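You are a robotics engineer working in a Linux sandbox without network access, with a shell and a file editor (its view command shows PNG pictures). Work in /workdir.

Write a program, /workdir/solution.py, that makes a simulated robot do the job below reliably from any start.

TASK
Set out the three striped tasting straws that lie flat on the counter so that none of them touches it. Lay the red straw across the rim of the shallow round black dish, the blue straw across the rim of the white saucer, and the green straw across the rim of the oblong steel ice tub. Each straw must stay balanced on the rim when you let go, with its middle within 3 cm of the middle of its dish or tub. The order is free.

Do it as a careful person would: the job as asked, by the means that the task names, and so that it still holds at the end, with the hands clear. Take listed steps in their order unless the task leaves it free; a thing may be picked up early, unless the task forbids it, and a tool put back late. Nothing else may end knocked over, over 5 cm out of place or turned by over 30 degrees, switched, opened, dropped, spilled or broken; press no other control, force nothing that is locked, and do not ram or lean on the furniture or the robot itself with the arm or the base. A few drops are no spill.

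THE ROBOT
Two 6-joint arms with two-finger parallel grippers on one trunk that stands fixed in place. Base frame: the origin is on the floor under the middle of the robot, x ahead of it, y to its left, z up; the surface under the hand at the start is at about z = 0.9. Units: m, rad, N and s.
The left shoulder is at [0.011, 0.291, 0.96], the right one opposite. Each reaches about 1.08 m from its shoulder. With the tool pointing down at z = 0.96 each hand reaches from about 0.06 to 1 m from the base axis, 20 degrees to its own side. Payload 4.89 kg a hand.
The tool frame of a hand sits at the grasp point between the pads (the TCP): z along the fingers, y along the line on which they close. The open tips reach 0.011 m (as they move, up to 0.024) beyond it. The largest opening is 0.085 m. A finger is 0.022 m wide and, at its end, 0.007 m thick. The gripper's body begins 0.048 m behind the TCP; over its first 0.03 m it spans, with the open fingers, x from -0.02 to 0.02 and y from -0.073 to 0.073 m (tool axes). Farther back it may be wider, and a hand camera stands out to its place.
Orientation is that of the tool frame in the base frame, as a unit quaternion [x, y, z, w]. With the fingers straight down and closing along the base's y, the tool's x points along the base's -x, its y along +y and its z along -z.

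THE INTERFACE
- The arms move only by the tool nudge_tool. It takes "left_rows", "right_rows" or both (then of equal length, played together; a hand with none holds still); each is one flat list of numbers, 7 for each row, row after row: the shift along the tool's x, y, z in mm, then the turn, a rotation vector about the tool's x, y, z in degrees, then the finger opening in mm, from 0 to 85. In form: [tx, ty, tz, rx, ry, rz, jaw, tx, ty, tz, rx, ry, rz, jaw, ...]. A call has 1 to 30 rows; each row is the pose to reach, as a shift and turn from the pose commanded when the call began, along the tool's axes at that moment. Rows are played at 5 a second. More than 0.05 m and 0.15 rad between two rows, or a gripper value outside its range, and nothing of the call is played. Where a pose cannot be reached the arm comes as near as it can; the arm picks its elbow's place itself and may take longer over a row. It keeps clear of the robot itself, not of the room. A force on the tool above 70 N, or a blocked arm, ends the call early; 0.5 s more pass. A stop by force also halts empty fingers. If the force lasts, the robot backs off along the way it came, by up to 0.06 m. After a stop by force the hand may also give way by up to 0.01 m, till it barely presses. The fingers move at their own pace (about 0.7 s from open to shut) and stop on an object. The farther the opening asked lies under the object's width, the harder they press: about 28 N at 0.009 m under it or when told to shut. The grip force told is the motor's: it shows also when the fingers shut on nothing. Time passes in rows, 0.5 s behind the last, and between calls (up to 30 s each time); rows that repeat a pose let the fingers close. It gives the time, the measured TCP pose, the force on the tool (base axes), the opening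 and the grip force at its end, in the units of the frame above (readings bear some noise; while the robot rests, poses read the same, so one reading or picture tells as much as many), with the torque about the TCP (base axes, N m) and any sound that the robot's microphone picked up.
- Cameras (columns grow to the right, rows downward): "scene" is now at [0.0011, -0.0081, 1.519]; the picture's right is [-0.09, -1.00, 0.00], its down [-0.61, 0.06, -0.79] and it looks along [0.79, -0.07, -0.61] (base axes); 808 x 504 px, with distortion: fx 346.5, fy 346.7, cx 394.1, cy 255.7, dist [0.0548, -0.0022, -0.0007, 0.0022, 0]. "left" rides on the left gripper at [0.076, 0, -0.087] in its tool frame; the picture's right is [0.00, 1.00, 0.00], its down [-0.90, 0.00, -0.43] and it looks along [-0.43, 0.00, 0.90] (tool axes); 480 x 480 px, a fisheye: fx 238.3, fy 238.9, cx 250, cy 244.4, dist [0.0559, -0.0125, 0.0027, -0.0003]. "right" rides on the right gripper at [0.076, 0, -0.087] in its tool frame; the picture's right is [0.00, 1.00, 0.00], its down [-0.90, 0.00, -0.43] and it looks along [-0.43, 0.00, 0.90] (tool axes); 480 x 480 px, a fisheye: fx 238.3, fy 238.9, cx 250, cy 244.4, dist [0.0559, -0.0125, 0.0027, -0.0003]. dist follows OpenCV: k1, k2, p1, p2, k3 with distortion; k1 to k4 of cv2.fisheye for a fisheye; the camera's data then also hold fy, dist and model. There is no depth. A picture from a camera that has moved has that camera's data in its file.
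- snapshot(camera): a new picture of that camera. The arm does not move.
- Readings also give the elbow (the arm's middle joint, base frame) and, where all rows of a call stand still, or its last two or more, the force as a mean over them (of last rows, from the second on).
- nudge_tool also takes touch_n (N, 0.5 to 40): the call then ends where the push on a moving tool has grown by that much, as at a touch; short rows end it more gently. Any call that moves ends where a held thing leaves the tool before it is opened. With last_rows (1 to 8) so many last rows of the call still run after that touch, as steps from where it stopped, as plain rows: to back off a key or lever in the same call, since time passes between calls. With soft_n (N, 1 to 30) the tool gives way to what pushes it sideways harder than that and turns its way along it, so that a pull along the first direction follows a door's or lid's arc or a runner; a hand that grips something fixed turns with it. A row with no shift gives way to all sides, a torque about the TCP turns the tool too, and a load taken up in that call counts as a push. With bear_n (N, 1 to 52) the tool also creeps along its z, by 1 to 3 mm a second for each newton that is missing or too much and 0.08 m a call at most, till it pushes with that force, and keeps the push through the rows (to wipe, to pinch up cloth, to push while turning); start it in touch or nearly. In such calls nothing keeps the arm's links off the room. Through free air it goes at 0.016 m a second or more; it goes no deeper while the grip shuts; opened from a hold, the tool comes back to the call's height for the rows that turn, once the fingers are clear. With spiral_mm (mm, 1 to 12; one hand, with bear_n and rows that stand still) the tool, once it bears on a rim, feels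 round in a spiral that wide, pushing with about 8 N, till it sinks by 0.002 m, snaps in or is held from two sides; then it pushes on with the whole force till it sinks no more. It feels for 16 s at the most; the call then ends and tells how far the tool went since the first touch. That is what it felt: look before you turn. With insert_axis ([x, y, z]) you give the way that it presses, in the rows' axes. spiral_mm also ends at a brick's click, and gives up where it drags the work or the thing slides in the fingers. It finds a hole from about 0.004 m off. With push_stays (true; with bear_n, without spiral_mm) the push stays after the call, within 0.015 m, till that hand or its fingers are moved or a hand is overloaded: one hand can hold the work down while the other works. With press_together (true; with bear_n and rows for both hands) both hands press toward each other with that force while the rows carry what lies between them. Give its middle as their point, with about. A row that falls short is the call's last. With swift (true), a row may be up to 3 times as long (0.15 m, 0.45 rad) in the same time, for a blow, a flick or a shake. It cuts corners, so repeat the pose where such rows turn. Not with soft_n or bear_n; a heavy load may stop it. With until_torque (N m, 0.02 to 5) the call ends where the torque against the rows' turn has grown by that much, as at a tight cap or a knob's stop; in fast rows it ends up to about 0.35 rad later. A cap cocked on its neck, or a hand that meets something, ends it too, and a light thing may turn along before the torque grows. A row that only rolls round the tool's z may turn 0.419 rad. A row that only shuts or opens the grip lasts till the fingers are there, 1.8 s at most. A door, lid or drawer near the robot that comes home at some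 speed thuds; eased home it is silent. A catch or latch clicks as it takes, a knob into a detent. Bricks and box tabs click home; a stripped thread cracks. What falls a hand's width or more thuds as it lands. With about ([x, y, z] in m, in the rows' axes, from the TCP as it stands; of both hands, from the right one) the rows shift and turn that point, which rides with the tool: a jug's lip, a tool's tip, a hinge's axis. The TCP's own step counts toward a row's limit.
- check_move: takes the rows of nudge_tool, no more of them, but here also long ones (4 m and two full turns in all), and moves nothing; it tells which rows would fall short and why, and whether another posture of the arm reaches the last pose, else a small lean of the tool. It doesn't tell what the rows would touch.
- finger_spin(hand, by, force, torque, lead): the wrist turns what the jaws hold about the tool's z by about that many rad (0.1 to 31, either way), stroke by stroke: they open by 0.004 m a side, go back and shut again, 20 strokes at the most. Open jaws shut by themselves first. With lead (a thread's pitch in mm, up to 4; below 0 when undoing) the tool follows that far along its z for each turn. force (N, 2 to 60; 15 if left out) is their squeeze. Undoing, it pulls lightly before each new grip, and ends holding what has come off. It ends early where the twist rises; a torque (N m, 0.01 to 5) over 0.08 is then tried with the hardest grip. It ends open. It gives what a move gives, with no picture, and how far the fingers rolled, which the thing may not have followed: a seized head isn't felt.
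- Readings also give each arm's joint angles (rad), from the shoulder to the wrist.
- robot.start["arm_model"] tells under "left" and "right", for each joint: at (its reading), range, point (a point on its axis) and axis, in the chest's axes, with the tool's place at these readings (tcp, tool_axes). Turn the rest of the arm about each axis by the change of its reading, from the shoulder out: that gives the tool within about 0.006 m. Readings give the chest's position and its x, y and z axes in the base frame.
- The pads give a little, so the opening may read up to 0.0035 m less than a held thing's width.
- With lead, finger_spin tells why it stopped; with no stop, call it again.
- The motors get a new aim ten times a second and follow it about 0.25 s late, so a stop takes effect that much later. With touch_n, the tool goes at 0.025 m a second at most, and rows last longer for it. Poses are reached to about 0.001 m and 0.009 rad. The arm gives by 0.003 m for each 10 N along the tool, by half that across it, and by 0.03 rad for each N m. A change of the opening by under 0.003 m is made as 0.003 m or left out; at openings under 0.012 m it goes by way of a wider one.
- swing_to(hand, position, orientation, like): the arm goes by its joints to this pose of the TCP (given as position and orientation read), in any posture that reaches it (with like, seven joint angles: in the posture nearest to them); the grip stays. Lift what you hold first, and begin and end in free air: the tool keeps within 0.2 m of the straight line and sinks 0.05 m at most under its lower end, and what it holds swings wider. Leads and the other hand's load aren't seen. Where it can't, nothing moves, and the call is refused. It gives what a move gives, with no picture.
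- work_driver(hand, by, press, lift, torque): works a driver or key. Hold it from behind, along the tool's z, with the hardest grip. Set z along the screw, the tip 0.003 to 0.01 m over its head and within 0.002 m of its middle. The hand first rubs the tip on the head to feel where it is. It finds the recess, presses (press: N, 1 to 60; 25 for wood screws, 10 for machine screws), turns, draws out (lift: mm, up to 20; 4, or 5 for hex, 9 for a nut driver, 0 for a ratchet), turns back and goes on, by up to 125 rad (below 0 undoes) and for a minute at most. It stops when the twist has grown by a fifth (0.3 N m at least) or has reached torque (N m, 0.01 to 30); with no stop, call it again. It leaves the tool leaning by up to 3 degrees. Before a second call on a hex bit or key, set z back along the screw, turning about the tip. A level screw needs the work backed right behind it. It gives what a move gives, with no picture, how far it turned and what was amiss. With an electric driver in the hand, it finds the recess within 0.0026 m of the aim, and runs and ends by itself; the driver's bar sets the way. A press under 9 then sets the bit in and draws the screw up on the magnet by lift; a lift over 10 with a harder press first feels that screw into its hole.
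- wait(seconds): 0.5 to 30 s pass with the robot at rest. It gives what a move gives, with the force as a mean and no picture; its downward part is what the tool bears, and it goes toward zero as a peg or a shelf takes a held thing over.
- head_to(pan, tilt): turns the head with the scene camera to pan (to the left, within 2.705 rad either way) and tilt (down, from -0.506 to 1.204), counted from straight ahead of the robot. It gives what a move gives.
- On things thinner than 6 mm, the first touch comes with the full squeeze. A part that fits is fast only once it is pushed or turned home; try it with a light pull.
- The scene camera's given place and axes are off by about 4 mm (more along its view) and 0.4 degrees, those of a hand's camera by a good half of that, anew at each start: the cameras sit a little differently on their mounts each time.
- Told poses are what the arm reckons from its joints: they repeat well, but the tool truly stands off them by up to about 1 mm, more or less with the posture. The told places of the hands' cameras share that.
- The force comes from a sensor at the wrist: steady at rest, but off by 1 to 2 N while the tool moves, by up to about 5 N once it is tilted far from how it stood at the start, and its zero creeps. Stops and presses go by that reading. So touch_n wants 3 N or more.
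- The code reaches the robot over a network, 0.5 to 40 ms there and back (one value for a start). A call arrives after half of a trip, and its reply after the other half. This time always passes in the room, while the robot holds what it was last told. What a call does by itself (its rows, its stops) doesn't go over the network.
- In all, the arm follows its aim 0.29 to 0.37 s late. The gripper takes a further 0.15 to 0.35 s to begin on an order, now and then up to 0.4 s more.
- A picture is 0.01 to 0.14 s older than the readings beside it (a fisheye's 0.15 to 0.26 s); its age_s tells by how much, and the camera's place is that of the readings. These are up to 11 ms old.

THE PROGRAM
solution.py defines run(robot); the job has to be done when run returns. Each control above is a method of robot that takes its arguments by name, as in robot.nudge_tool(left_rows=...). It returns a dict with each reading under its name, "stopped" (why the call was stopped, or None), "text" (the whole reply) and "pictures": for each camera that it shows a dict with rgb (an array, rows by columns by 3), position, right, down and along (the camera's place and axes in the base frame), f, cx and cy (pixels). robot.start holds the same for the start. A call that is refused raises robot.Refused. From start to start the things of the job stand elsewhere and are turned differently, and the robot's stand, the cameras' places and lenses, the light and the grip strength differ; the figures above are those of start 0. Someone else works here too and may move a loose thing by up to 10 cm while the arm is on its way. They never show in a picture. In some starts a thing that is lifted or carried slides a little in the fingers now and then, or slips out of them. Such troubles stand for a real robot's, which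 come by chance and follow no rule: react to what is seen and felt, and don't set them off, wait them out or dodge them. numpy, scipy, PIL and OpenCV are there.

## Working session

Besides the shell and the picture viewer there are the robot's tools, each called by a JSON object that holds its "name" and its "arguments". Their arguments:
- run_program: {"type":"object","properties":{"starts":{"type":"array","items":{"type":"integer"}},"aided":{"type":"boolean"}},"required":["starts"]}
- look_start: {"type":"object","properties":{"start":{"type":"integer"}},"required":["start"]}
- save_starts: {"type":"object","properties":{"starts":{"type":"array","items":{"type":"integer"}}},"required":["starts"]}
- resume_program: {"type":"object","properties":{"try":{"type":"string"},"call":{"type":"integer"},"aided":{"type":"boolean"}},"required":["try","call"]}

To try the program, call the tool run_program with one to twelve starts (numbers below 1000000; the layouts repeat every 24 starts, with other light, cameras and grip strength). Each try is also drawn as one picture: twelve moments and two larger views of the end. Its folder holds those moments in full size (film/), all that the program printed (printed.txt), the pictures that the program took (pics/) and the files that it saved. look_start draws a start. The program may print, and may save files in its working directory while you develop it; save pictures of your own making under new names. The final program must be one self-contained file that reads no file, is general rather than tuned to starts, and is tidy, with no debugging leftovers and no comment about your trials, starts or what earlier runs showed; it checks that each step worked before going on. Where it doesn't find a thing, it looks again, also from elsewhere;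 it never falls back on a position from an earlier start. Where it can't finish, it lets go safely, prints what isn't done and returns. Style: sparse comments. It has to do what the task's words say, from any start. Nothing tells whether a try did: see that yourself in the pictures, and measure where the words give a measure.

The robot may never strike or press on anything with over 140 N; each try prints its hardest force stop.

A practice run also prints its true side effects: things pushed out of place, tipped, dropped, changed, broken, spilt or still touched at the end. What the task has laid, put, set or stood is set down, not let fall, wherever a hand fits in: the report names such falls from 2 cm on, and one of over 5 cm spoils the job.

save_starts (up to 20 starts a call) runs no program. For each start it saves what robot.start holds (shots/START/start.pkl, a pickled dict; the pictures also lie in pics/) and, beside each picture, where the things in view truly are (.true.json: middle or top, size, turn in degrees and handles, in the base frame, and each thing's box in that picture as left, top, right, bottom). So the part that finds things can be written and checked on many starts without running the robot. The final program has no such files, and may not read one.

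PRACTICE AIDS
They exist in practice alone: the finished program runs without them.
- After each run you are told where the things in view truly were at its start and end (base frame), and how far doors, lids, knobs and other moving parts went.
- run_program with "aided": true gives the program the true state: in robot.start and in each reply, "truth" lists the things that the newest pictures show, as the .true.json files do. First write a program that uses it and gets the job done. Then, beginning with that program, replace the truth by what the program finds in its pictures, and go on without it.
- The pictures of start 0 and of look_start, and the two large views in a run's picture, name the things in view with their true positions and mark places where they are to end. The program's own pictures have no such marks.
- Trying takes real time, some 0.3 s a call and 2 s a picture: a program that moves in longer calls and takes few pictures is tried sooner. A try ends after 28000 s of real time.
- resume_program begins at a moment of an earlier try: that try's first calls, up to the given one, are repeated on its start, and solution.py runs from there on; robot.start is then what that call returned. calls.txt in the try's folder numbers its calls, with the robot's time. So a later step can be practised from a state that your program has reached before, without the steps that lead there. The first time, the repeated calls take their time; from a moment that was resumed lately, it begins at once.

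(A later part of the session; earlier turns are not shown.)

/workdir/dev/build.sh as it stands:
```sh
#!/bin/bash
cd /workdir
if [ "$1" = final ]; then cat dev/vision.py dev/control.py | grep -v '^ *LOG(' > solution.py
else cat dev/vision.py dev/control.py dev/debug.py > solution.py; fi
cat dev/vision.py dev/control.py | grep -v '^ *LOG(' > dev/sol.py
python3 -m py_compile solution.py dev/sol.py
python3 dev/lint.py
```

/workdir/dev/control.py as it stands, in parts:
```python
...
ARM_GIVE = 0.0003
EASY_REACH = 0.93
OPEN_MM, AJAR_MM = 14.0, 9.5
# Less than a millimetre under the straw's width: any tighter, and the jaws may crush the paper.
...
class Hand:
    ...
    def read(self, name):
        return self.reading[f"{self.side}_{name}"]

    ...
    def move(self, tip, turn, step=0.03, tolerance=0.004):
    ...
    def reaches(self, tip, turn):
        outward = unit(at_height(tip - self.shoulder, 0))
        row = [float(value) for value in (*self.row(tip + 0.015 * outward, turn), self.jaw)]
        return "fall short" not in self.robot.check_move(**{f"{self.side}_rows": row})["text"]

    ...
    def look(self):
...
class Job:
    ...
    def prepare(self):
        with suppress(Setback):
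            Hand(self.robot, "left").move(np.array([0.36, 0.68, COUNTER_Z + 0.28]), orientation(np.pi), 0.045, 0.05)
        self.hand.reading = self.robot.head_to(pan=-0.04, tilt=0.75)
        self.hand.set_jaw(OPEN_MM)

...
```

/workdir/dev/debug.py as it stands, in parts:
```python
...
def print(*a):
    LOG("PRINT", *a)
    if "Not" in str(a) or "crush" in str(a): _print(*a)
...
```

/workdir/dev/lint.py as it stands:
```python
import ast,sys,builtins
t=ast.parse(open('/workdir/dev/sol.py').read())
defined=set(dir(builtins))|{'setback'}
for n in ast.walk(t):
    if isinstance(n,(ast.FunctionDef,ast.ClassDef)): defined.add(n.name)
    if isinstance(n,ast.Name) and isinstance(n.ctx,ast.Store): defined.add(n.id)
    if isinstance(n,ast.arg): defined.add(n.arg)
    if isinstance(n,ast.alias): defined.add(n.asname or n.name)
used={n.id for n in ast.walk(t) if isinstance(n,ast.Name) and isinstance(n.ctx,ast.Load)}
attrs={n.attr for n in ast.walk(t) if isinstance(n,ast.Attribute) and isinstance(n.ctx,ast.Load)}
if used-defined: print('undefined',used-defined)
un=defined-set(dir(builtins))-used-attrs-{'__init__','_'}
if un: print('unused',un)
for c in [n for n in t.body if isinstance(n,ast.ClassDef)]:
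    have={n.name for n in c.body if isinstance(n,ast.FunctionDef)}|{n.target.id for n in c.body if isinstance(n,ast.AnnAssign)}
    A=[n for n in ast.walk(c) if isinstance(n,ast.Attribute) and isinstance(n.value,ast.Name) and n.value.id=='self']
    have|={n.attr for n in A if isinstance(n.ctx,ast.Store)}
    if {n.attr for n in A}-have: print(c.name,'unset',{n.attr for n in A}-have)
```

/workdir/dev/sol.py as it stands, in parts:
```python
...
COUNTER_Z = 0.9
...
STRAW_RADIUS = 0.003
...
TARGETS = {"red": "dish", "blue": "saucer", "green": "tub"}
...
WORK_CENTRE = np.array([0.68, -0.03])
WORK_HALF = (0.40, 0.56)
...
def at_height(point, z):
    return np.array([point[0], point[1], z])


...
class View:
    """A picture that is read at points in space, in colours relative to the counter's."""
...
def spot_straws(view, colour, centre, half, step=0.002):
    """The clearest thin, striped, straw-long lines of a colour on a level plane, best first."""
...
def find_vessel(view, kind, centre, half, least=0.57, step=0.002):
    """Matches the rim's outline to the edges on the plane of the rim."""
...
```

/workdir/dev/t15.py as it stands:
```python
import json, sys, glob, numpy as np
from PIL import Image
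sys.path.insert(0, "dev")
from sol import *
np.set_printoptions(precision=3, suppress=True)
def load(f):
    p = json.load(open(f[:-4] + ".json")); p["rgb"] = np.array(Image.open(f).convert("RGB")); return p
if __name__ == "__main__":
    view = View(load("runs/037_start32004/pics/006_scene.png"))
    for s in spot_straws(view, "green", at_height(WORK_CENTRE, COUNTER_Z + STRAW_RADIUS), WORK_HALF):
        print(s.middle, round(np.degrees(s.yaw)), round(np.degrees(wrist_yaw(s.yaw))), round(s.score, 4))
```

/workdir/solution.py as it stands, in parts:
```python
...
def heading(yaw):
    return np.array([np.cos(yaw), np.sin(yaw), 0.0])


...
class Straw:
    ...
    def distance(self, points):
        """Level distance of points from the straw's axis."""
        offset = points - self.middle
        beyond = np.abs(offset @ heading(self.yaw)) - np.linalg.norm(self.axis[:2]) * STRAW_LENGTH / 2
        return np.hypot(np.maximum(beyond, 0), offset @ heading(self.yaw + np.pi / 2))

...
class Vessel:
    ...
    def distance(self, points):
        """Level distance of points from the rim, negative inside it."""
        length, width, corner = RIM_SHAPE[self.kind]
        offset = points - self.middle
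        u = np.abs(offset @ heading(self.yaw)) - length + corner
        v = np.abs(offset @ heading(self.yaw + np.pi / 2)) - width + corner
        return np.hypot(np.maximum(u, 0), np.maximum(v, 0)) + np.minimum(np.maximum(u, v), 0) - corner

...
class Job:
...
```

```bash
cd /workdir && cat > dev/t16.py <<'EOF'
import os
os.environ["OMP_NUM_THREADS"] = "1"
from t15 import *
from multiprocessing import Pool
def truth(layout):
    out = []
    for d in glob.glob("shots/*"):
        if int(d.split("/")[1]) % 24 == layout:
            for f in glob.glob(d + "/**/*.true.json", recursive=True):
                j = json.load(open(f)); j = j if isinstance(j, list) else next(v for v in j.values() if isinstance(v, list))
                out += [(t["name"], t.get("centre") or t.get("middle")) for t in j]
    return out
def one(a):
    start, f = a
    T = truth(start % 24); view = View(load(f)); res = []
    S = np.array([c for n, c in T if n == "paper straw"])
    if not len(S): return []
    for colour in TARGETS:
        s = next((s for s in spot_straws(view, colour, at_height(WORK_CENTRE, COUNTER_Z + STRAW_RADIUS), WORK_HALF) if s.score > 0.024), None)
        if s is None: res.append(f"{start} {colour} none")
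        elif np.linalg.norm((S - s.middle)[:, :2], axis=1).min() > 0.06: res.append(f"{start} {colour} wrong {s.middle[:2]} {s.score:.3f}")
    for kind, name in {"dish": "rimming dish", "saucer": "saucer", "tub": "ice tub"}.items():
        v = find_vessel(view, kind, WORK_CENTRE, WORK_HALF, 0.42); C = np.array([c for n, c in T if n == name])
        if v is None: res.append(f"{start} {kind} none")
        elif len(C) and np.linalg.norm((C - v.middle)[:, :2], axis=1).min() > 0.05: res.append(f"{start} {kind} wrong {v.middle[:2]} {v.score:.2f}")
    return res
jobs = {}
for d in sorted(glob.glob("runs/*")):
    fs = sorted(glob.glob(d + "/pics/*_scene.png"))
    if len(fs) > 1 and int(d[5:8]) >= 8: jobs[int(d.split("start")[1])] = fs[1]
with Pool(4) as p: R = p.map(one, jobs.items())
print(len(jobs), "overviews;", "; ".join(x for r in R for x in r))
EOF
time python3 dev/t16.py; grep -n "def look_from" -A14 dev/control.py; grep -n "def overview" -A11 dev/control.py
```

```text
71 overviews; 101 green none; 32004 green wrong [1.07 0.26] 0.027
242:    def look_from(self, spot, height, yaw=USUAL_YAW):
243-        """A picture with the hand's camera over a spot, or as near to that as the arm gets."""
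244-        tip, turn = at_height(spot, COUNTER_Z + height) - CAMERA_OUT * heading(yaw), orientation(yaw)
245-        inward = unit(at_height(self.hand.shoulder - tip, 0))
246-        for _ in range(12):
247-            if self.hand.reaches(tip, turn):
248-                break
249-            tip = tip + 0.03 * inward
250-        self.hand.rise(COUNTER_Z + 0.11)
251-        self.hand.move(tip, turn, 0.04, 0.02)
252-        return self.hand.look()
253-
254-    def vantage_points(self, hint):
255-        spots = [WORK_CENTRE + (x, y) for x in (-0.12, 0.12) for y in (-0.25, 0, 0.25)]
256-        if hint is None:
232:    def overview(self):
233-        self.stand_back()
234-        view = View(self.robot.snapshot(camera="scene")["pictures"]["scene"])
235-        for colour, kind in TARGETS.items():
236-            spotted = spot_straws(view, colour, at_height(WORK_CENTRE, COUNTER_Z + STRAW_RADIUS), WORK_HALF)
237-            self.straws[colour] = next((straw for straw in spotted if straw.score > 0.024), None)
238-            self.vessels[kind] = find_vessel(view, kind, WORK_CENTRE, WORK_HALF, 0.42)
239-        self.sachets = spot_sachets(view)
240-        LOG("overview", self.straws, self.vessels)
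241-
242-    def look_from(self, spot, height, yaw=USUAL_YAW):
243-        """A picture with the hand's camera over a spot, or as near to that as the arm gets."""
real	4m0.691s
user	7m28.023s
sys	0m13.842s
```

```bash
cd /workdir && python3 - <<'EOF'
s = open('dev/control.py').read()
def sub(old, new):
    global s
    assert s.count(old) == 1, old
    s = s.replace(old, new)
sub("""        for _ in range(12):
            if self.hand.reaches(tip, turn):""", """        for _ in range(20):
            if self.hand.reaches(tip, turn):""")
sub("""        self.hand.move(tip, turn, 0.04, 0.02)
        return self.hand.look()""", """        with suppress(Setback):
            self.hand.move(tip, turn, 0.04, 0.02)
        return self.hand.look()""")
sub("EASY_REACH = 0.93\n", "EASY_REACH, FULL_REACH = 0.93, 1.08\n")
sub("""            self.straws[colour] = next((straw for straw in spotted if straw.score > 0.024), None)
""", """            spotted = [straw for straw in spotted if straw.distance(self.hand.shoulder) < FULL_REACH]
            self.straws[colour] = next((straw for straw in spotted if straw.score > 0.024), None)
""")
open('dev/control.py', 'w').write(s)
EOF
dev/build.sh final && cp solution.py dev/final_v5.py && dev/build.sh && echo "FULL_REACH = 9" >> solution.py
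```

```text
(no output)
```

{"name": "run_program", "arguments": {"starts": [32004], "aided": true}}

```text
start 32004: the program ran to its end; ended at 237 s after 198 calls; force stops 0; side effects: none; picture: runs/038_start32004/film.png
truly, at the start (base frame, m): paper straw middle [0.547, -0.08, 0.903], turned -90.0 degrees; rimming dish middle [0.921, -0.182, 0.913], turned -99.0 degrees; paper straw middle [0.51, -0.126, 0.903], turned -90.0 degrees; saucer middle [0.716, -0.301, 0.91], turned 159.0 degrees; paper straw middle [0.721, -0.024, 0.903], turned -90.0 degrees; ice tub middle [0.555, 0.104, 0.925], turned -146.0 degrees; ice cube middle [0.544, 0.121, 0.917], turned -136.0 degrees; ice cube middle [0.58, 0.145, 0.917], turned -146.0 degrees; ice cube middle [0.507, 0.096, 0.917], turned -160.0 degrees; ice cube middle [0.566, 0.087, 0.917], turned -143.0 degrees; ice cube middle [0.603, 0.112, 0.917], turned -138.0 degrees; ice cube middle [0.53, 0.063, 0.917], turned -158.0 degrees; sponge middle [0.61, -0.5, 0.916]; sugar sachet middle [0.72, 0.165, 0.939]; sweetener sachet middle [0.728, 0.165, 0.94]; sugar sachet middle [0.719, 0.212, 0.936]
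truly, at the end (base frame, m): paper straw middle [0.925, -0.185, 0.929], turned -90.0 degrees; rimming dish middle [0.921, -0.182, 0.913], turned -99.0 degrees; paper straw middle [0.756, -0.255, 0.923], turned -90.0 degrees; saucer middle [0.752, -0.254, 0.91], turned 158.0 degrees; paper straw middle [0.558, 0.102, 0.953], turned -90.0 degrees; ice tub middle [0.555, 0.104, 0.925], turned -146.0 degrees; sponge middle [0.61, -0.5, 0.916]; stemless glass middle [0.566, 0.77, 0.959], turned -43.0 degrees; stemless glass middle [0.638, 0.687, 0.959], turned -168.0 degrees; coaster middle [0.6, -0.68, 0.909], turned -70.0 degrees; coaster middle [0.6, -0.68, 0.903], turned -90.0 degrees; stemless glass middle [0.642, 0.602, 0.959], turned 67.0 degrees; stemless glass middle [0.65, 0.782, 0.959], turned 4.0 degrees; stemless glass middle [0.64, 0.51, 0.959], turned -58.0 degrees; wine glass middle [0.666, 0.866, 1.015], turned 145.0 degrees; stemless glass middle [0.722, 0.693, 0.959], turned -121.0 degrees
truly, parts that move: kitchen scale tare button slides from 0 (shut) to 2 (open) mm: -0 at the start, -0 to -0 on the way, -0 at the end; top counter drawer slides from 0 (shut) to 400 (open) mm: 0 at the start, 0 to 0 on the way, 0 at the end
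100 c82 MOVED saucer (0.7160 -0.3010 0.9100) 159.0000 (0.7520 -0.2540 0.9100) 158.0000 (0.7199 -0.3006 0.9697)
100 c83 SETBACK the saucer is not where it was seen
```

```bash
cd /workdir && grep -i "overview\|green" runs/038_start32004/log.txt | cut -c1-330 | head; dev/build.sh final && cmp solution.py dev/final_v5.py && wc -l solution.py && awk 'length > 120' solution.py | wc -l
```

```text
11 c5 p1 overview red:S[0.544 -0.082 0.9030 y90.0 p0.0 s0.05 e(-3 -2 0)] blue:S[0.506 -0.126 0.9030 y90.0 p0.0 s0.06 e(-4 -0 0)] green:S[0.718 -0.030 0.9030 y90.0 p0.0 s0.03 e(-3 -6 0)] dish:V[0.884 -0.172 y0 s0.67 e(-37 10)] saucer:V[0.712 -0.300 y0 s0.81 e(-4 1)] tub:V[0.550 0.102 y36 s0.68 e(-5 -2)]
176 c140 p23 locate green S[0.722 -0.023 0.9022 y89.7 p-0.1 s1.00 e(1 1 -1)]
180 c144 p24 hover green S[0.722 -0.023 0.9027 y89.5 p-0.0 s1.00 e(1 1 -0)] True [ 0.      0.0011 -0.001 ]
219 c173 p28 locate green S[0.558 0.103 0.9511 y89.4 p-0.1 s1.00 e(0 1 -2)]
219 c173 p28 DONE green
233 c197 p34 locate green S[0.559 0.103 0.9509 y89.5 p-0.3 s1.00 e(1 1 -2)]
233 c197 p34 DONE green
870 solution.py
0
```

```bash
cd /workdir && cat > dev/exp_hint.py <<'EOF'

_overview = Job.overview
def _wrong(self):
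    _overview(self)
    for colour, xy in {"green": (1.07, 0.26), "red": (0.66, 0.42), "blue": (0.93, -0.55)}.items():
        self.straws[colour] = Straw(at_height(xy, 0.903), heading(np.pi / 2), 0.03)
Job.overview = _wrong
EOF
dev/build.sh && cat dev/exp_hint.py >> solution.py && python3 -m py_compile solution.py
```

```text
(no output)
```

{"name": "run_program", "arguments": {"starts": [32004,21], "aided": true}}

```text
start 32004: the program ran to its end; ended at 214 s after 266 calls; force stops 0; side effects: none; picture: runs/039_start32004/film.png
truly, at the start (base frame, m): paper straw middle [0.547, -0.08, 0.903], turned -90.0 degrees; rimming dish middle [0.921, -0.182, 0.913], turned -99.0 degrees; paper straw middle [0.51, -0.126, 0.903], turned -90.0 degrees; saucer middle [0.716, -0.301, 0.91], turned 159.0 degrees; paper straw middle [0.721, -0.024, 0.903], turned -90.0 degrees; ice tub middle [0.555, 0.104, 0.925], turned -146.0 degrees; ice cube middle [0.544, 0.121, 0.917], turned -136.0 degrees; ice cube middle [0.58, 0.145, 0.917], turned -146.0 degrees; ice cube middle [0.507, 0.096, 0.917], turned -160.0 degrees; ice cube middle [0.566, 0.087, 0.917], turned -143.0 degrees; ice cube middle [0.603, 0.112, 0.917], turned -138.0 degrees; ice cube middle [0.53, 0.063, 0.917], turned -158.0 degrees; sponge middle [0.61, -0.5, 0.916]; sugar sachet middle [0.72, 0.165, 0.939]; sweetener sachet middle [0.728, 0.165, 0.94]; sugar sachet middle [0.719, 0.212, 0.936]
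truly, at the end (base frame, m): paper straw middle [0.924, -0.183, 0.929], turned -90.0 degrees; rimming dish middle [0.921, -0.182, 0.913], turned -99.0 degrees; paper straw middle [0.72, -0.304, 0.923], turned -90.0 degrees; saucer middle [0.716, -0.301, 0.91], turned 159.0 degrees; paper straw middle [0.557, 0.102, 0.953], turned -90.0 degrees; ice tub middle [0.555, 0.104, 0.925], turned -146.0 degrees; sponge middle [0.61, -0.5, 0.916]; stemless glass middle [0.566, 0.77, 0.959], turned -43.0 degrees; stemless glass middle [0.638, 0.687, 0.959], turned -168.0 degrees; coaster middle [0.6, -0.68, 0.909], turned -70.0 degrees; coaster middle [0.6, -0.68, 0.903], turned -90.0 degrees; stemless glass middle [0.642, 0.602, 0.959], turned 67.0 degrees; stemless glass middle [0.65, 0.782, 0.959], turned 4.0 degrees; stemless glass middle [0.64, 0.51, 0.959], turned -58.0 degrees; wine glass middle [0.666, 0.866, 1.015], turned 145.0 degrees; stemless glass middle [0.722, 0.693, 0.959], turned -121.0 degrees
truly, parts that move: kitchen scale tare button slides from 0 (shut) to 2 (open) mm: -0 at the start, -0 to -0 on the way, -0 at the end; top counter drawer slides from 0 (shut) to 400 (open) mm: 0 at the start, 0 to 0 on the way, 0 at the end; grenadine pump slides from 0 (shut) to 13 (open) mm: -0 at the start, -0 to -0 on the way, -0 at the end

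start 21: the program ran to its end; ended at 268 s after 302 calls; force stops 0; side effects: none; picture: runs/039_start21/film.png
truly, at the start (base frame, m): paper straw middle [0.532, -0.249, 0.903], turned -90.0 degrees; rimming dish middle [0.867, -0.06, 0.913], turned -109.0 degrees; paper straw middle [0.563, -0.177, 0.903], turned -90.0 degrees; saucer middle [0.739, -0.312, 0.91], turned 100.0 degrees; paper straw middle [0.709, -0.071, 0.903], turned -90.0 degrees; ice tub middle [0.531, 0.065, 0.925], turned 174.0 degrees; sugar sachet middle [0.67, 0.165, 0.939]; sweetener sachet middle [0.678, 0.165, 0.94]; sugar sachet middle [0.669, 0.212, 0.936]; sugar sachet middle [0.677, 0.212, 0.936]; sugar sachet middle [0.67, 0.259, 0.939]; sweetener sachet middle [0.678, 0.259, 0.94]; sugar sachet middle [0.746, 0.212, 0.953]; sweetener sachet middle [0.743, 0.165, 0.949]; sugar sachet middle [0.753, 0.212, 0.953]; sugar sachet middle [0.752, 0.165, 0.951]
truly, at the end (base frame, m): paper straw middle [0.868, -0.061, 0.929], turned -90.0 degrees; rimming dish middle [0.867, -0.06, 0.913], turned -109.0 degrees; paper straw middle [0.785, -0.28, 0.923], turned -90.0 degrees; saucer middle [0.783, -0.278, 0.91], turned 100.0 degrees; paper straw middle [0.529, 0.063, 0.953], turned -90.0 degrees; ice tub middle [0.531, 0.065, 0.925], turned 174.0 degrees; sponge middle [0.56, -0.5, 0.916]; stemless glass middle [0.516, 0.77, 0.959], turned -43.0 degrees; stemless glass middle [0.588, 0.687, 0.959], turned -168.0 degrees; stemless glass middle [0.592, 0.602, 0.959], turned 67.0 degrees; coaster middle [0.55, -0.68, 0.909], turned -70.0 degrees; coaster middle [0.55, -0.68, 0.903], turned -90.0 degrees; stemless glass middle [0.59, 0.51, 0.959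], turned -58.0 degrees; stemless glass middle [0.672, 0.693, 0.959], turned -121.0 degrees; kitchen scale tare button middle [0.714, -0.615, 0.919], slid to -0.0 (shut 0.0, open 0.002); stemless glass middle [0.676, 0.604, 0.959], turned 114.0 degrees
truly, parts that move: kitchen scale tare button slides from 0 (shut) to 2 (open) mm: -0 at the start, -0 to -0 on the way, -0 at the end; top counter drawer slides from 0 (shut) to 400 (open) mm: 0 at the start, 0 to 0 on the way, 0 at the end; grenadine pump slides from 0 (shut) to 13 (open) mm: -0 at the start, -0 to -0 on the way, -0 at the end
129 c145 MOVED saucer (0.7390 -0.3120 0.9100) 100.0000 (0.7830 -0.2780 0.9100) 100.0000 (0.7423 -0.3119 0.9699)
129 c146 SETBACK the saucer is not where it was seen
```

```bash
cd /workdir && dev/build.sh final && cmp solution.py dev/final_v5.py && echo final
```

```text
final
```

{"name": "run_program", "arguments": {"starts": [50004,51001,52011,53021,54007,55017,56003,57013,58023,59009,60019,61005]}}

```text
start 50004: the program ran to its end; ended at 304 s after 213 calls; force stops 0; side effects: none; picture: runs/040_start50004/film.png
truly, at the start (base frame, m): paper straw middle [0.547, -0.08, 0.903], turned -90.0 degrees; rimming dish middle [0.921, -0.182, 0.913], turned -99.0 degrees; paper straw middle [0.51, -0.126, 0.903], turned -90.0 degrees; saucer middle [0.716, -0.301, 0.91], turned 159.0 degrees; paper straw middle [0.721, -0.024, 0.903], turned -90.0 degrees; ice tub middle [0.555, 0.104, 0.925], turned -146.0 degrees; ice cube middle [0.58, 0.145, 0.917], turned -146.0 degrees; ice cube middle [0.544, 0.121, 0.917], turned -136.0 degrees; ice cube middle [0.507, 0.096, 0.917], turned -160.0 degrees; ice cube middle [0.603, 0.112,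 0.917], turned -138.0 degrees; ice cube middle [0.566, 0.087, 0.917], turned -143.0 degrees; ice cube middle [0.53, 0.063, 0.917], turned -158.0 degrees; sugar sachet middle [0.72, 0.165, 0.939]; sugar sachet middle [0.719, 0.212, 0.936]; sweetener sachet middle [0.728, 0.165, 0.94]; sugar sachet middle [0.727, 0.212, 0.936]
truly, at the end (base frame, m): paper straw middle [0.923, -0.184, 0.929], turned -90.0 degrees; rimming dish middle [0.921, -0.182, 0.913], turned -99.0 degrees; paper straw middle [0.715, -0.302, 0.923], turned -90.0 degrees; saucer middle [0.716, -0.301, 0.91], turned 159.0 degrees; paper straw middle [0.556, 0.103, 0.953], turned -85.0 degrees; ice tub middle [0.555, 0.104, 0.925], turned -146.0 degrees; sponge middle [0.61, -0.5, 0.916]; stemless glass middle [0.566, 0.77, 0.959], turned -43.0 degrees; stemless glass middle [0.638, 0.687, 0.959], turned -168.0 degrees; coaster middle [0.6, -0.68, 0.909], turned -70.0 degrees; coaster middle [0.6, -0.68, 0.903], turned -90.0 degrees; stemless glass middle [0.642, 0.602, 0.959], turned 67.0 degrees; stemless glass middle [0.65, 0.782, 0.959], turned 4.0 degrees; stemless glass middle [0.64, 0.51, 0.959], turned -58.0 degrees; wine glass middle [0.666, 0.866, 1.015], turned 145.0 degrees; stemless glass middle [0.722, 0.693, 0.959], turned -121.0 degrees
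truly, parts that move: kitchen scale tare button slides from 0 (shut) to 2 (open) mm: -0 at the start, -0 to -0 on the way, -0 at the end; top counter drawer slides from 0 (shut) to 400 (open) mm: 0 at the start, 0 to 0 on the way, 0 at the end
All three straws lie across their rims.

start 51001: the program ran to its end; ended at 207 s after 193 calls; force stops 0; side effects: none; picture: runs/040_start51001/film.png
truly, at the start (base frame, m): paper straw middle [0.531, 0.027, 0.903], turned -90.0 degrees; rimming dish middle [0.799, 0.013, 0.913], turned 173.0 degrees; paper straw middle [0.676, -0.253, 0.903], turned -90.0 degrees; saucer middle [0.933, -0.22, 0.91], turned 82.0 degrees; paper straw middle [0.638, -0.234, 0.903], turned -90.0 degrees; ice tub middle [0.582, 0.233, 0.925], turned -162.0 degrees; ice cube middle [0.546, 0.2, 0.917], turned -174.0 degrees; ice cube middle [0.588, 0.214, 0.917], turned -159.0 degrees; ice cube middle [0.534, 0.238, 0.917], turned -176.0 degrees; ice cube middle [0.576, 0.252, 0.917], turned -151.0 degrees; ice cube middle [0.63, 0.228, 0.917], turned -154.0 degrees; ice cube middle [0.618, 0.266, 0.917], turned -162.0 degrees; sponge middle [0.66, -0.45, 0.916]; sugar sachet middle [0.77, 0.215, 0.939]; sweetener sachet middle [0.778, 0.215, 0.94]; sugar sachet middle [0.769, 0.262, 0.936]
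truly, at the end (base frame, m): paper straw middle [0.803, 0.014, 0.929], turned -90.0 degrees; rimming dish middle [0.799, 0.013, 0.913], turned 173.0 degrees; paper straw middle [0.933, -0.221, 0.923], turned -90.0 degrees; saucer middle [0.933, -0.22, 0.91], turned 82.0 degrees; paper straw middle [0.583, 0.234, 0.953], turned -90.0 degrees; ice tub middle [0.582, 0.233, 0.925], turned -162.0 degrees; sponge middle [0.66, -0.45, 0.916]; coaster middle [0.65, -0.63, 0.909], turned -70.0 degrees; coaster middle [0.65, -0.63, 0.903], turned -90.0 degrees; stemless glass middle [0.616, 0.82, 0.959], turned -43.0 degrees; stemless glass middle [0.688, 0.737, 0.959], turned -168.0 degrees; stemless glass middle [0.692, 0.652, 0.959], turned 67.0 degrees; stemless glass middle [0.69, 0.56, 0.959], turned -58.0 degrees; highball glass middle [0.66, -0.77, 0.983], turned 161.0 degrees; stemless glass middle [0.7, 0.832, 0.959], turned 4.0 degrees
truly, parts that move: top counter drawer slides from 0 (shut) to 400 (open) mm: 0 at the start, 0 to 0 on the way, 0 at the end; kitchen scale tare button slides from 0 (shut) to 2 (open) mm: -0 at the start, -0 to -0 on the way, -0 at the end
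All three straws lie across their rims.

start 52011: the program ran to its end; ended at 195 s after 161 calls; force stops 0; side effects: none; picture: runs/040_start52011/film.png
truly, at the start (base frame, m): paper straw middle [0.447, -0.074, 0.903], turned -90.0 degrees; rimming dish middle [0.707, 0.056, 0.913], turned -3.0 degrees; paper straw middle [0.581, -0.089, 0.903], turned -90.0 degrees; saucer middle [0.816, -0.155, 0.91], turned 116.0 degrees; paper straw middle [0.539, -0.115, 0.903], turned -90.0 degrees; ice tub middle [0.476, 0.265, 0.925], turned 112.0 degrees; ice cube middle [0.511, 0.231, 0.917], turned 112.0 degrees; ice cube middle [0.474, 0.217, 0.917], turned 120.0 degrees; ice cube middle [0.495, 0.272, 0.917], turned 122.0 degrees; ice cube middle [0.457, 0.258, 0.917], turned 115.0 degrees; ice cube middle [0.478, 0.313, 0.917], turned 98.0 degrees; ice cube middle [0.441, 0.298, 0.917], turned 99.0 degrees; sugar sachet middle [0.67, 0.265, 0.939]; sweetener sachet middle [0.678, 0.265, 0.94]; sugar sachet middle [0.669, 0.312, 0.936]; sugar sachet middle [0.678, 0.312, 0.936]
truly, at the end (base frame, m): paper straw middle [0.708, 0.054, 0.929], turned -90.0 degrees; rimming dish middle [0.707, 0.056, 0.913], turned -3.0 degrees; paper straw middle [0.729, -0.202, 0.923], turned -90.0 degrees; saucer middle [0.729, -0.202, 0.91], turned 114.0 degrees; paper straw middle [0.479, 0.265, 0.953], turned -80.0 degrees; ice tub middle [0.476, 0.265, 0.925], turned 112.0 degrees; sponge middle [0.56, -0.4, 0.916]; coaster middle [0.55, -0.58, 0.909], turned -70.0 degrees; coaster middle [0.55, -0.58, 0.903], turned -90.0 degrees; stemless glass middle [0.593, 0.701, 0.959], turned 67.0 degrees; stemless glass middle [0.59, 0.61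, 0.959], turned -58.0 degrees; stemless glass middle [0.516, 0.87, 0.959], turned -43.0 degrees; stemless glass middle [0.588, 0.787, 0.959], turned -168.0 degrees; highball glass middle [0.56, -0.72, 0.983], turned 161.0 degrees; stemless glass middle [0.595, 0.523, 0.959], turned 177.0 degrees; kitchen scale tare button middle [0.714, -0.515, 0.919], slid to -0.0 (shut 0.0, open 0.002)
truly, parts that move: kitchen scale tare button slides from 0 (shut) to 2 (open) mm: -0 at the start, -0 to -0 on the way, -0 at the end; top counter drawer slides from 0 (shut) to 400 (open) mm: 0 at the start, 0 to 0 on the way, 0 at the end
All three straws lie across their rims.

start 53021: the program ran to its end; ended at 198 s after 163 calls; force stops 0; side effects: none; picture: runs/040_start53021/film.png
truly, at the start (base frame, m): paper straw middle [0.62, -0.066, 0.903], turned -90.0 degrees; rimming dish middle [0.868, -0.062, 0.913], turned -79.0 degrees; paper straw middle [0.498, -0.121, 0.903], turned -90.0 degrees; saucer middle [0.866, -0.266, 0.91], turned -149.0 degrees; paper straw middle [0.648, -0.302, 0.903], turned -90.0 degrees; ice tub middle [0.515, 0.163, 0.925], turned 101.0 degrees; ice cube middle [0.495, 0.159, 0.917], turned 105.0 degrees; ice cube middle [0.487, 0.202, 0.917], turned 89.0 degrees; ice cube middle [0.504, 0.116, 0.917], turned 109.0 degrees; ice cube middle [0.535, 0.167, 0.917], turned 112.0 degrees; ice cube middle [0.526, 0.21, 0.917], turned 87.0 degrees; ice cube middle [0.543, 0.124, 0.917], turned 101.0 degrees; sponge middle [0.61, -0.5, 0.916]; sugar sachet middle [0.72, 0.165, 0.939]; sweetener sachet middle [0.728, 0.165, 0.94]; sugar sachet middle [0.719, 0.212, 0.936]
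truly, at the end (base frame, m): paper straw middle [0.87, -0.063, 0.929], turned -90.0 degrees; rimming dish middle [0.868, -0.062, 0.913], turned -79.0 degrees; paper straw middle [0.87, -0.269, 0.923], turned -105.0 degrees; saucer middle [0.866, -0.266, 0.91], turned -149.0 degrees; paper straw middle [0.516, 0.163, 0.953], turned -90.0 degrees; ice tub middle [0.515, 0.163, 0.925], turned 101.0 degrees; sponge middle [0.61, -0.5, 0.916]; stemless glass middle [0.566, 0.77, 0.959], turned -43.0 degrees; stemless glass middle [0.638, 0.687, 0.959], turned -168.0 degrees; coaster middle [0.6, -0.68, 0.909], turned -70.0 degrees; coaster middle [0.6, -0.68, 0.903], turned -90.0 degrees; stemless glass middle [0.643, 0.601, 0.959], turned 67.0 degrees; stemless glass middle [0.65, 0.782, 0.959], turned 4.0 degrees; stemless glass middle [0.64, 0.51, 0.959], turned -58.0 degrees; wine glass middle [0.666, 0.866, 1.015], turned 145.0 degrees; stemless glass middle [0.722, 0.693, 0.959], turned -121.0 degrees
truly, parts that move: top counter drawer slides from 0 (shut) to 400 (open) mm: 0 at the start, 0 to 0 on the way, 0 at the end; kitchen scale tare button slides from 0 (shut) to 2 (open) mm: -0 at the start, -0 to -0 on the way, -0 at the end
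All three straws lie across their rims.

start 54007: the program ran to its end; ended at 215 s after 217 calls; force stops 0; side effects: none; picture: runs/040_start54007/film.png
truly, at the start (base frame, m): paper straw middle [0.486, -0.103, 0.903], turned -90.0 degrees; rimming dish middle [0.755, 0.025, 0.913], turned -110.0 degrees; paper straw middle [0.567, -0.107, 0.903], turned -90.0 degrees; saucer middle [0.932, -0.203, 0.91], turned 142.0 degrees; paper straw middle [0.602, -0.139, 0.903], turned -90.0 degrees; ice tub middle [0.535, 0.272, 0.925], turned 147.0 degrees; ice cube middle [0.561, 0.231, 0.917], turned 155.0 degrees; ice cube middle [0.524, 0.255, 0.917], turned 150.0 degrees; ice cube middle [0.583, 0.265, 0.917], turned 147.0 degrees; ice cube middle [0.546, 0.289, 0.917], turned 157.0 degrees; ice cube middle [0.487, 0.279, 0.917], turned 135.0 degrees; ice cube middle [0.509, 0.313, 0.917], turned 133.0 degrees; sugar sachet middle [0.72, 0.265, 0.939]; sweetener sachet middle [0.728, 0.265, 0.94]; sugar sachet middle [0.719, 0.312, 0.936]; sugar sachet middle [0.728, 0.312, 0.936]
truly, at the end (base frame, m): paper straw middle [0.758, 0.022, 0.929], turned -90.0 degrees; rimming dish middle [0.755, 0.025, 0.913], turned -110.0 degrees; paper straw middle [0.932, -0.205, 0.923], turned -90.0 degrees; saucer middle [0.932, -0.203, 0.91], turned 142.0 degrees; paper straw middle [0.538, 0.27, 0.953], turned -90.0 degrees; ice tub middle [0.535, 0.272, 0.925], turned 147.0 degrees; sponge middle [0.61, -0.4, 0.916]; coaster middle [0.6, -0.58, 0.909], turned -70.0 degrees; coaster middle [0.6, -0.58, 0.903], turned -90.0 degrees; stemless glass middle [0.566, 0.87, 0.959], turned -43.0 degrees; stemless glass middle [0.643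, 0.701, 0.959], turned 67.0 degrees; highball glass middle [0.61, -0.72, 0.983], turned 161.0 degrees; stemless glass middle [0.64, 0.61, 0.959], turned -58.0 degrees; stemless glass middle [0.638, 0.787, 0.959], turned -168.0 degrees; stemless glass middle [0.645, 0.523, 0.959], turned 177.0 degrees; kitchen scale tare button middle [0.764, -0.515, 0.919], slid to -0.0 (shut 0.0, open 0.002)
truly, parts that move: kitchen scale tare button slides from 0 (shut) to 2 (open) mm: -0 at the start, -0 to -0 on the way, -0 at the end; top counter drawer slides from 0 (shut) to 400 (open) mm: 0 at the start, 0 to 0 on the way, 0 at the end
All three straws lie across their rims.

start 55017: the program ran to its end; ended at 278 s after 209 calls; force stops 0; side effects: none; picture: runs/040_start55017/film.png
truly, at the start (base frame, m): paper straw middle [0.484, -0.156, 0.903], turned -90.0 degrees; rimming dish middle [0.775, -0.099, 0.913], turned 81.0 degrees; paper straw middle [0.556, -0.248, 0.903], turned -90.0 degrees; saucer middle [0.886, -0.316, 0.91], turned -18.0 degrees; paper straw middle [0.574, -0.205, 0.903], turned -90.0 degrees; ice tub middle [0.578, 0.159, 0.925], turned 1.0 degrees; ice cube middle [0.535, 0.138, 0.917], turned 1.0 degrees; ice cube middle [0.578, 0.139, 0.917], turned 12.0 degrees; sponge middle [0.61, -0.5, 0.916]; ice cube middle [0.534, 0.178, 0.917], turned 9.0 degrees; ice cube middle [0.578, 0.179, 0.917], turned 5.0 degrees; ice cube middle [0.622, 0.14, 0.917], turned -13.0 degrees; ice cube middle [0.621, 0.18, 0.917], turned -11.0 degrees; sugar sachet middle [0.72, 0.165, 0.939]; sweetener sachet middle [0.728, 0.165, 0.94]; sugar sachet middle [0.719, 0.212, 0.936]
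truly, at the end (base frame, m): paper straw middle [0.778, -0.1, 0.929], turned -90.0 degrees; rimming dish middle [0.775, -0.099, 0.913], turned 81.0 degrees; paper straw middle [0.918, -0.236, 0.923], turned -90.0 degrees; saucer middle [0.918, -0.234, 0.91], turned -18.0 degrees; paper straw middle [0.58, 0.157, 0.953], turned -90.0 degrees; ice tub middle [0.578, 0.159, 0.925], turned 1.0 degrees; sponge middle [0.61, -0.5, 0.916]; stemless glass middle [0.566, 0.77, 0.959], turned -43.0 degrees; stemless glass middle [0.638, 0.687, 0.959], turned -168.0 degrees; coaster middle [0.6, -0.68, 0.909], turned -70.0 degrees; coaster middle [0.6, -0.68, 0.903], turned -90.0 degrees; stemless glass middle [0.642, 0.602, 0.959], turned 67.0 degrees; stemless glass middle [0.65, 0.782, 0.959], turned 4.0 degrees; stemless glass middle [0.64, 0.51, 0.959], turned -58.0 degrees; stemless glass middle [0.722, 0.693, 0.959], turned -121.0 degrees; kitchen scale tare button middle [0.764, -0.615, 0.919], slid to -0.0 (shut 0.0, open 0.002)
truly, parts that move: kitchen scale tare button slides from 0 (shut) to 2 (open) mm: -0 at the start, -0 to -0 on the way, -0 at the end; top counter drawer slides from 0 (shut) to 400 (open) mm: 0 at the start, 0 to 0 on the way, 0 at the end
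Setback with the blue straw: the saucer is not where it was seen.
All three straws lie across their rims.

start 56003: the program ran to its end; ended at 207 s after 172 calls; force stops 0; side effects: none; picture: runs/040_start56003/film.png
truly, at the start (base frame, m): paper straw middle [0.484, -0.117, 0.903], turned -90.0 degrees; rimming dish middle [0.831, 0.069, 0.913], turned -163.0 degrees; paper straw middle [0.512, -0.132, 0.903], turned -90.0 degrees; saucer middle [0.757, -0.261, 0.91], turned 134.0 degrees; paper straw middle [0.592, -0.268, 0.903], turned -90.0 degrees; ice tub middle [0.523, 0.143, 0.925], turned 153.0 degrees; ice cube middle [0.553, 0.105, 0.917], turned 161.0 degrees; ice cube middle [0.571, 0.141, 0.917], turned 153.0 degrees; ice cube middle [0.514, 0.125, 0.917], turned 156.0 degrees; ice cube middle [0.532, 0.161, 0.917], turned 163.0 degrees; ice cube middle [0.475, 0.145, 0.917], turned 141.0 degrees; ice cube middle [0.493, 0.181, 0.917], turned 139.0 degrees; sugar sachet middle [0.72, 0.215, 0.939]; sweetener sachet middle [0.728, 0.215, 0.94]; sugar sachet middle [0.719, 0.262, 0.936]; sugar sachet middle [0.727, 0.262, 0.936]
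truly, at the end (base frame, m): paper straw middle [0.833, 0.067, 0.929], turned -90.0 degrees; rimming dish middle [0.831, 0.069, 0.913], turned -163.0 degrees; paper straw middle [0.757, -0.262, 0.923], turned -90.0 degrees; saucer middle [0.757, -0.261, 0.91], turned 134.0 degrees; paper straw middle [0.523, 0.141, 0.953], turned -90.0 degrees; ice tub middle [0.523, 0.143, 0.925], turned 153.0 degrees; sponge middle [0.61, -0.45, 0.916]; coaster middle [0.6, -0.63, 0.909], turned -70.0 degrees; coaster middle [0.6, -0.63, 0.903], turned -90.0 degrees; stemless glass middle [0.638, 0.737, 0.959], turned -168.0 degrees; stemless glass middle [0.642, 0.652, 0.959], turned 67.0 degrees; stemless glass middle [0.64, 0.56, 0.959], turned -58.0 degrees; highball glass middle [0.61, -0.77, 0.983], turned 161.0 degrees; stemless glass middle [0.645, 0.474, 0.959], turned 177.0 degrees; kitchen scale tare button middle [0.764, -0.565, 0.919], slid to -0.0 (shut 0.0, open 0.002); stemless glass middle [0.726, 0.654, 0.959], turned 114.0 degrees
truly, parts that move: kitchen scale tare button slides from 0 (shut) to 2 (open) mm: -0 at the start, -0 to -0 on the way, -0 at the end; top counter drawer slides from 0 (shut) to 400 (open) mm: 0 at the start, 0 to 0 on the way, 0 at the end
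All three straws lie across their rims.

start 57013: the program ran to its end; ended at 209 s after 161 calls; force stops 0; side effects: none; picture: runs/040_start57013/film.png
truly, at the start (base frame, m): paper straw middle [0.504, -0.057, 0.903], turned -90.0 degrees; rimming dish middle [0.777, -0.008, 0.913], turned -22.0 degrees; paper straw middle [0.626, -0.036, 0.903], turned -90.0 degrees; saucer middle [0.682, -0.288, 0.91], turned -179.0 degrees; paper straw middle [0.525, -0.246, 0.903], turned -90.0 degrees; ice tub middle [0.576, 0.179, 0.925], turned 7.0 degrees; ice cube middle [0.535, 0.154, 0.917], turned 7.0 degrees; sponge middle [0.61, -0.5, 0.916]; ice cube middle [0.53, 0.194, 0.917], turned 15.0 degrees; ice cube middle [0.578, 0.159, 0.917], turned 17.0 degrees; ice cube middle [0.574, 0.199, 0.917], turned 10.0 degrees; ice cube middle [0.622, 0.164, 0.917], turned -7.0 degrees; ice cube middle [0.617, 0.204, 0.917], turned -6.0 degrees; sugar sachet middle [0.72, 0.165, 0.939]; sweetener sachet middle [0.728, 0.165, 0.94]; sugar sachet middle [0.719, 0.212, 0.936]
truly, at the end (base frame, m): paper straw middle [0.779, -0.011, 0.929], turned -90.0 degrees; rimming dish middle [0.777, -0.008, 0.913], turned -22.0 degrees; paper straw middle [0.686, -0.29, 0.923], turned -90.0 degrees; saucer middle [0.682, -0.288, 0.91], turned -179.0 degrees; paper straw middle [0.577, 0.176, 0.953], turned -90.0 degrees; ice tub middle [0.576, 0.179, 0.925], turned 7.0 degrees; sponge middle [0.61, -0.5, 0.916]; stemless glass middle [0.566, 0.77, 0.959], turned -43.0 degrees; stemless glass middle [0.638, 0.687, 0.959], turned -168.0 degrees; coaster middle [0.6, -0.68, 0.909], turned -70.0 degrees; coaster middle [0.6, -0.68, 0.903],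 turned -90.0 degrees; stemless glass middle [0.643, 0.601, 0.959], turned 67.0 degrees; stemless glass middle [0.65, 0.782, 0.959], turned 4.0 degrees; stemless glass middle [0.64, 0.51, 0.959], turned -58.0 degrees; wine glass middle [0.666, 0.866, 1.015], turned 145.0 degrees; stemless glass middle [0.722, 0.693, 0.959], turned -121.0 degrees
truly, parts that move: kitchen scale tare button slides from 0 (shut) to 2 (open) mm: -0 at the start, -0 to -0 on the way, -0 at the end; top counter drawer slides from 0 (shut) to 400 (open) mm: 0 at the start, 0 to 0 on the way, 0 at the end
All three straws lie across their rims.

start 58023: the program ran to its end; ended at 246 s after 227 calls; force stops 0; side effects: none; picture: runs/040_start58023/film.png
truly, at the start (base frame, m): paper straw middle [0.633, 0.009, 0.903], turned -90.0 degrees; rimming dish middle [0.831, 0.038, 0.913], turned -176.0 degrees; paper straw middle [0.687, -0.139, 0.903], turned -90.0 degrees; saucer middle [0.862, -0.182, 0.91], turned 28.0 degrees; paper straw middle [0.663, -0.219, 0.903], turned -90.0 degrees; ice tub middle [0.588, 0.198, 0.925], turned -4.0 degrees; ice cube middle [0.543, 0.181, 0.917], turned -4.0 degrees; ice cube middle [0.546, 0.221, 0.917], turned 4.0 degrees; ice cube middle [0.587, 0.178, 0.917], turned 6.0 degrees; ice cube middle [0.589, 0.218, 0.917], turned -1.0 degrees; ice cube middle [0.63, 0.175, 0.917], turned -18.0 degrees; ice cube middle [0.633, 0.215, 0.917], turned -16.0 degrees; sugar sachet middle [0.77, 0.215, 0.939]; sweetener sachet middle [0.778, 0.215, 0.94]; sugar sachet middle [0.769, 0.262, 0.936]; receipt middle [0.712, 0.323, 0.901], its own corners [[0.696, 0.354, 0.9], [0.688, 0.297, 0.9], [0.728, 0.292, 0.9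], [0.736, 0.348, 0.9]], 100% lying open
truly, at the end (base frame, m): paper straw middle [0.833, 0.036, 0.929], turned -100.0 degrees; rimming dish middle [0.831, 0.038, 0.913], turned -176.0 degrees; paper straw middle [0.89, -0.129, 0.923], turned -100.0 degrees; saucer middle [0.889, -0.128, 0.91], turned 28.0 degrees; paper straw middle [0.589, 0.196, 0.953], turned -90.0 degrees; ice tub middle [0.588, 0.198, 0.925], turned -4.0 degrees; sponge middle [0.66, -0.45, 0.916]; coaster middle [0.65, -0.63, 0.909], turned -70.0 degrees; coaster middle [0.65, -0.63, 0.903], turned -90.0 degrees; stemless glass middle [0.616, 0.82, 0.959], turned -43.0 degrees; stemless glass middle [0.688, 0.737, 0.959], turned -168.0 degrees; stemless glass middle [0.693, 0.651, 0.959], turned 67.0 degrees; stemless glass middle [0.69, 0.56, 0.959], turned -58.0 degrees; highball glass middle [0.66, -0.77, 0.983], turned 161.0 degrees; stemless glass middle [0.7, 0.831, 0.959], turned 4.0 degrees
truly, parts that move: top counter drawer slides from 0 (shut) to 400 (open) mm: 0 at the start, 0 to 0 on the way, 0 at the end; kitchen scale tare button slides from 0 (shut) to 2 (open) mm: -0 at the start, -0 to -0 on the way, -0 at the end
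Setback with the blue straw: the saucer is not where it was seen.
All three straws lie across their rims.

start 59009: the program ran to its end; ended at 201 s after 177 calls; force stops 0; side effects: none; picture: runs/040_start59009/film.png
truly, at the start (base frame, m): paper straw middle [0.52, -0.06, 0.903], turned -90.0 degrees; rimming dish middle [0.833, 0.05, 0.913], turned -97.0 degrees; paper straw middle [0.484, -0.035, 0.903], turned -90.0 degrees; saucer middle [0.85, -0.243, 0.91], turned 163.0 degrees; paper straw middle [0.588, -0.023, 0.903], turned -90.0 degrees; ice tub middle [0.542, 0.235, 0.925], turned 156.0 degrees; ice cube middle [0.534, 0.217, 0.917], turned 159.0 degrees; ice cube middle [0.494, 0.235, 0.917], turned 144.0 degrees; ice cube middle [0.55, 0.253, 0.917], turned 166.0 degrees; ice cube middle [0.51, 0.271, 0.917], turned 142.0 degrees; ice cube middle [0.574, 0.199, 0.917], turned 164.0 degrees; ice cube middle [0.59, 0.235, 0.917], turned 156.0 degrees; sugar sachet middle [0.72, 0.215, 0.939]; sugar sachet middle [0.719, 0.262, 0.936]; sweetener sachet middle [0.728, 0.215, 0.94]; sugar sachet middle [0.728, 0.262, 0.936]
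truly, at the end (base frame, m): paper straw middle [0.837, 0.048, 0.929], turned -90.0 degrees; rimming dish middle [0.833, 0.05, 0.913], turned -97.0 degrees; paper straw middle [0.848, -0.244, 0.923], turned -90.0 degrees; saucer middle [0.85, -0.243, 0.91], turned 163.0 degrees; paper straw middle [0.544, 0.232, 0.953], turned -90.0 degrees; ice tub middle [0.542, 0.235, 0.925], turned 156.0 degrees; sponge middle [0.61, -0.45, 0.916]; coaster middle [0.6, -0.63, 0.909], turned -70.0 degrees; stemless glass middle [0.566, 0.82, 0.959], turned -43.0 degrees; coaster middle [0.6, -0.63, 0.903], turned -90.0 degrees; stemless glass middle [0.638, 0.737, 0.959], turned -168.0 degrees; stemless glass middle [0.643, 0.651, 0.959], turned 67.0 degrees; stemless glass middle [0.64, 0.56, 0.959], turned -58.0 degrees; stemless glass middle [0.65, 0.832, 0.959], turned 4.0 degrees; highball glass middle [0.61, -0.77, 0.983], turned 161.0 degrees; kitchen scale tare button middle [0.764, -0.565, 0.919], slid to -0.0 (shut 0.0, open 0.002)
truly, parts that move: kitchen scale tare button slides from 0 (shut) to 2 (open) mm: -0 at the start, -0 to -0 on the way, -0 at the end; top counter drawer slides from 0 (shut) to 400 (open) mm: 0 at the start, 0 to 0 on the way, 0 at the end
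All three straws lie across their rims.

start 60019: the program ran to its end; ended at 194 s after 168 calls; force stops 0; side effects: none; picture: runs/040_start60019/film.png
truly, at the start (base frame, m): paper straw middle [0.517, -0.167, 0.903], turned -90.0 degrees; rimming dish middle [0.809, 0.003, 0.913], turned 145.0 degrees; paper straw middle [0.487, -0.088, 0.903], turned -90.0 degrees; saucer middle [0.679, -0.25, 0.91], turned 48.0 degrees; paper straw middle [0.555, 0.059, 0.903], turned -90.0 degrees; ice tub middle [0.491, 0.258, 0.925], turned 131.0 degrees; ice cube middle [0.505, 0.212, 0.917], turned 139.0 degrees; ice cube middle [0.535, 0.238, 0.917], turned 131.0 degrees; ice cube middle [0.476, 0.245, 0.917], turned 134.0 degrees; sugar sachet middle [0.67, 0.215, 0.939]; ice cube middle [0.506, 0.271, 0.917], turned 142.0 degrees; sponge middle [0.56, -0.45, 0.916]; sweetener sachet middle [0.678, 0.215, 0.94]; sugar sachet middle [0.669, 0.262, 0.936]; ice cube middle [0.447, 0.278, 0.917], turned 119.0 degrees; sugar sachet middle [0.678, 0.262, 0.936]
truly, at the end (base frame, m): paper straw middle [0.809, 0.0, 0.929], turned -90.0 degrees; rimming dish middle [0.809, 0.003, 0.913], turned 145.0 degrees; paper straw middle [0.678, -0.252, 0.923], turned -90.0 degrees; saucer middle [0.679, -0.25, 0.91], turned 48.0 degrees; paper straw middle [0.492, 0.257, 0.953], turned -105.0 degrees; ice tub middle [0.491, 0.258, 0.925], turned 131.0 degrees; sponge middle [0.56, -0.45, 0.916]; stemless glass middle [0.516, 0.82, 0.959], turned -43.0 degrees; coaster middle [0.55, -0.63, 0.909], turned -70.0 degrees; coaster middle [0.55, -0.63, 0.903], turned -90.0 degrees; stemless glass middle [0.593, 0.651, 0.959], turned 67.0 degrees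; stemless glass middle [0.588, 0.737, 0.959], turned -168.0 degrees; stemless glass middle [0.59, 0.56, 0.959], turned -58.0 degrees; kitchen scale tare button middle [0.714, -0.565, 0.919], slid to -0.0 (shut 0.0, open 0.002); highball glass middle [0.56, -0.77, 0.983], turned 161.0 degrees; stemless glass middle [0.595, 0.473, 0.959], turned 177.0 degrees
truly, parts that move: kitchen scale tare button slides from 0 (shut) to 2 (open) mm: -0 at the start, -0 to -0 on the way, -0 at the end; top counter drawer slides from 0 (shut) to 400 (open) mm: 0 at the start, 0 to 0 on the way, 0 at the end
All three straws lie across their rims.

start 61005: the program ran to its end; ended at 244 s after 199 calls; force stops 0; side effects: none; picture: runs/040_start61005/film.png
truly, at the start (base frame, m): paper straw middle [0.532, -0.249, 0.903], turned -90.0 degrees; rimming dish middle [0.867, -0.06, 0.913], turned -109.0 degrees; paper straw middle [0.563, -0.177, 0.903], turned -90.0 degrees; saucer middle [0.739, -0.312, 0.91], turned 100.0 degrees; paper straw middle [0.709, -0.071, 0.903], turned -90.0 degrees; ice tub middle [0.531, 0.065, 0.925], turned 174.0 degrees; ice cube middle [0.533, 0.085, 0.917], turned -176.0 degrees; ice cube middle [0.489, 0.09, 0.917], turned 160.0 degrees; ice cube middle [0.577, 0.08, 0.917], turned 174.0 degrees; sugar sachet middle [0.67, 0.165, 0.939]; sweetener sachet middle [0.678, 0.165, 0.94]; sugar sachet middle [0.669, 0.212, 0.936]; ice cube middle [0.529, 0.045, 0.917], turned 177.0 degrees; ice cube middle [0.485, 0.05, 0.917], turned 162.0 degrees; sugar sachet middle [0.677, 0.212, 0.936]; ice cube middle [0.573, 0.04, 0.917], turned -178.0 degrees
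truly, at the end (base frame, m): paper straw middle [0.867, -0.064, 0.929], turned -90.0 degrees; rimming dish middle [0.867, -0.06, 0.913], turned -109.0 degrees; paper straw middle [0.789, -0.285, 0.923], turned -90.0 degrees; saucer middle [0.791, -0.284, 0.91], turned 100.0 degrees; paper straw middle [0.532, 0.065, 0.953], turned -90.0 degrees; ice tub middle [0.531, 0.065, 0.925], turned 174.0 degrees; sponge middle [0.56, -0.5, 0.916]; stemless glass middle [0.516, 0.77, 0.959], turned -43.0 degrees; stemless glass middle [0.588, 0.687, 0.959], turned -168.0 degrees; stemless glass middle [0.592, 0.602, 0.959], turned 67.0 degrees; coaster middle [0.55, -0.68, 0.909], turned -70.0 degrees; coaster middle [0.55, -0.68, 0.903], turned -90.0 degrees; stemless glass middle [0.59, 0.51, 0.959], turned -58.0 degrees; stemless glass middle [0.672, 0.693, 0.959], turned -121.0 degrees; kitchen scale tare button middle [0.714, -0.615, 0.919], slid to -0.0 (shut 0.0, open 0.002); stemless glass middle [0.676, 0.604, 0.959], turned 114.0 degrees
truly, parts that move: kitchen scale tare button slides from 0 (shut) to 2 (open) mm: -0 at the start, -0 to -0 on the way, -0 at the end; top counter drawer slides from 0 (shut) to 400 (open) mm: 0 at the start, 0 to 0 on the way, 0 at the end
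Setback with the blue straw: the saucer is not where it was seen.
All three straws lie across their rims.
```

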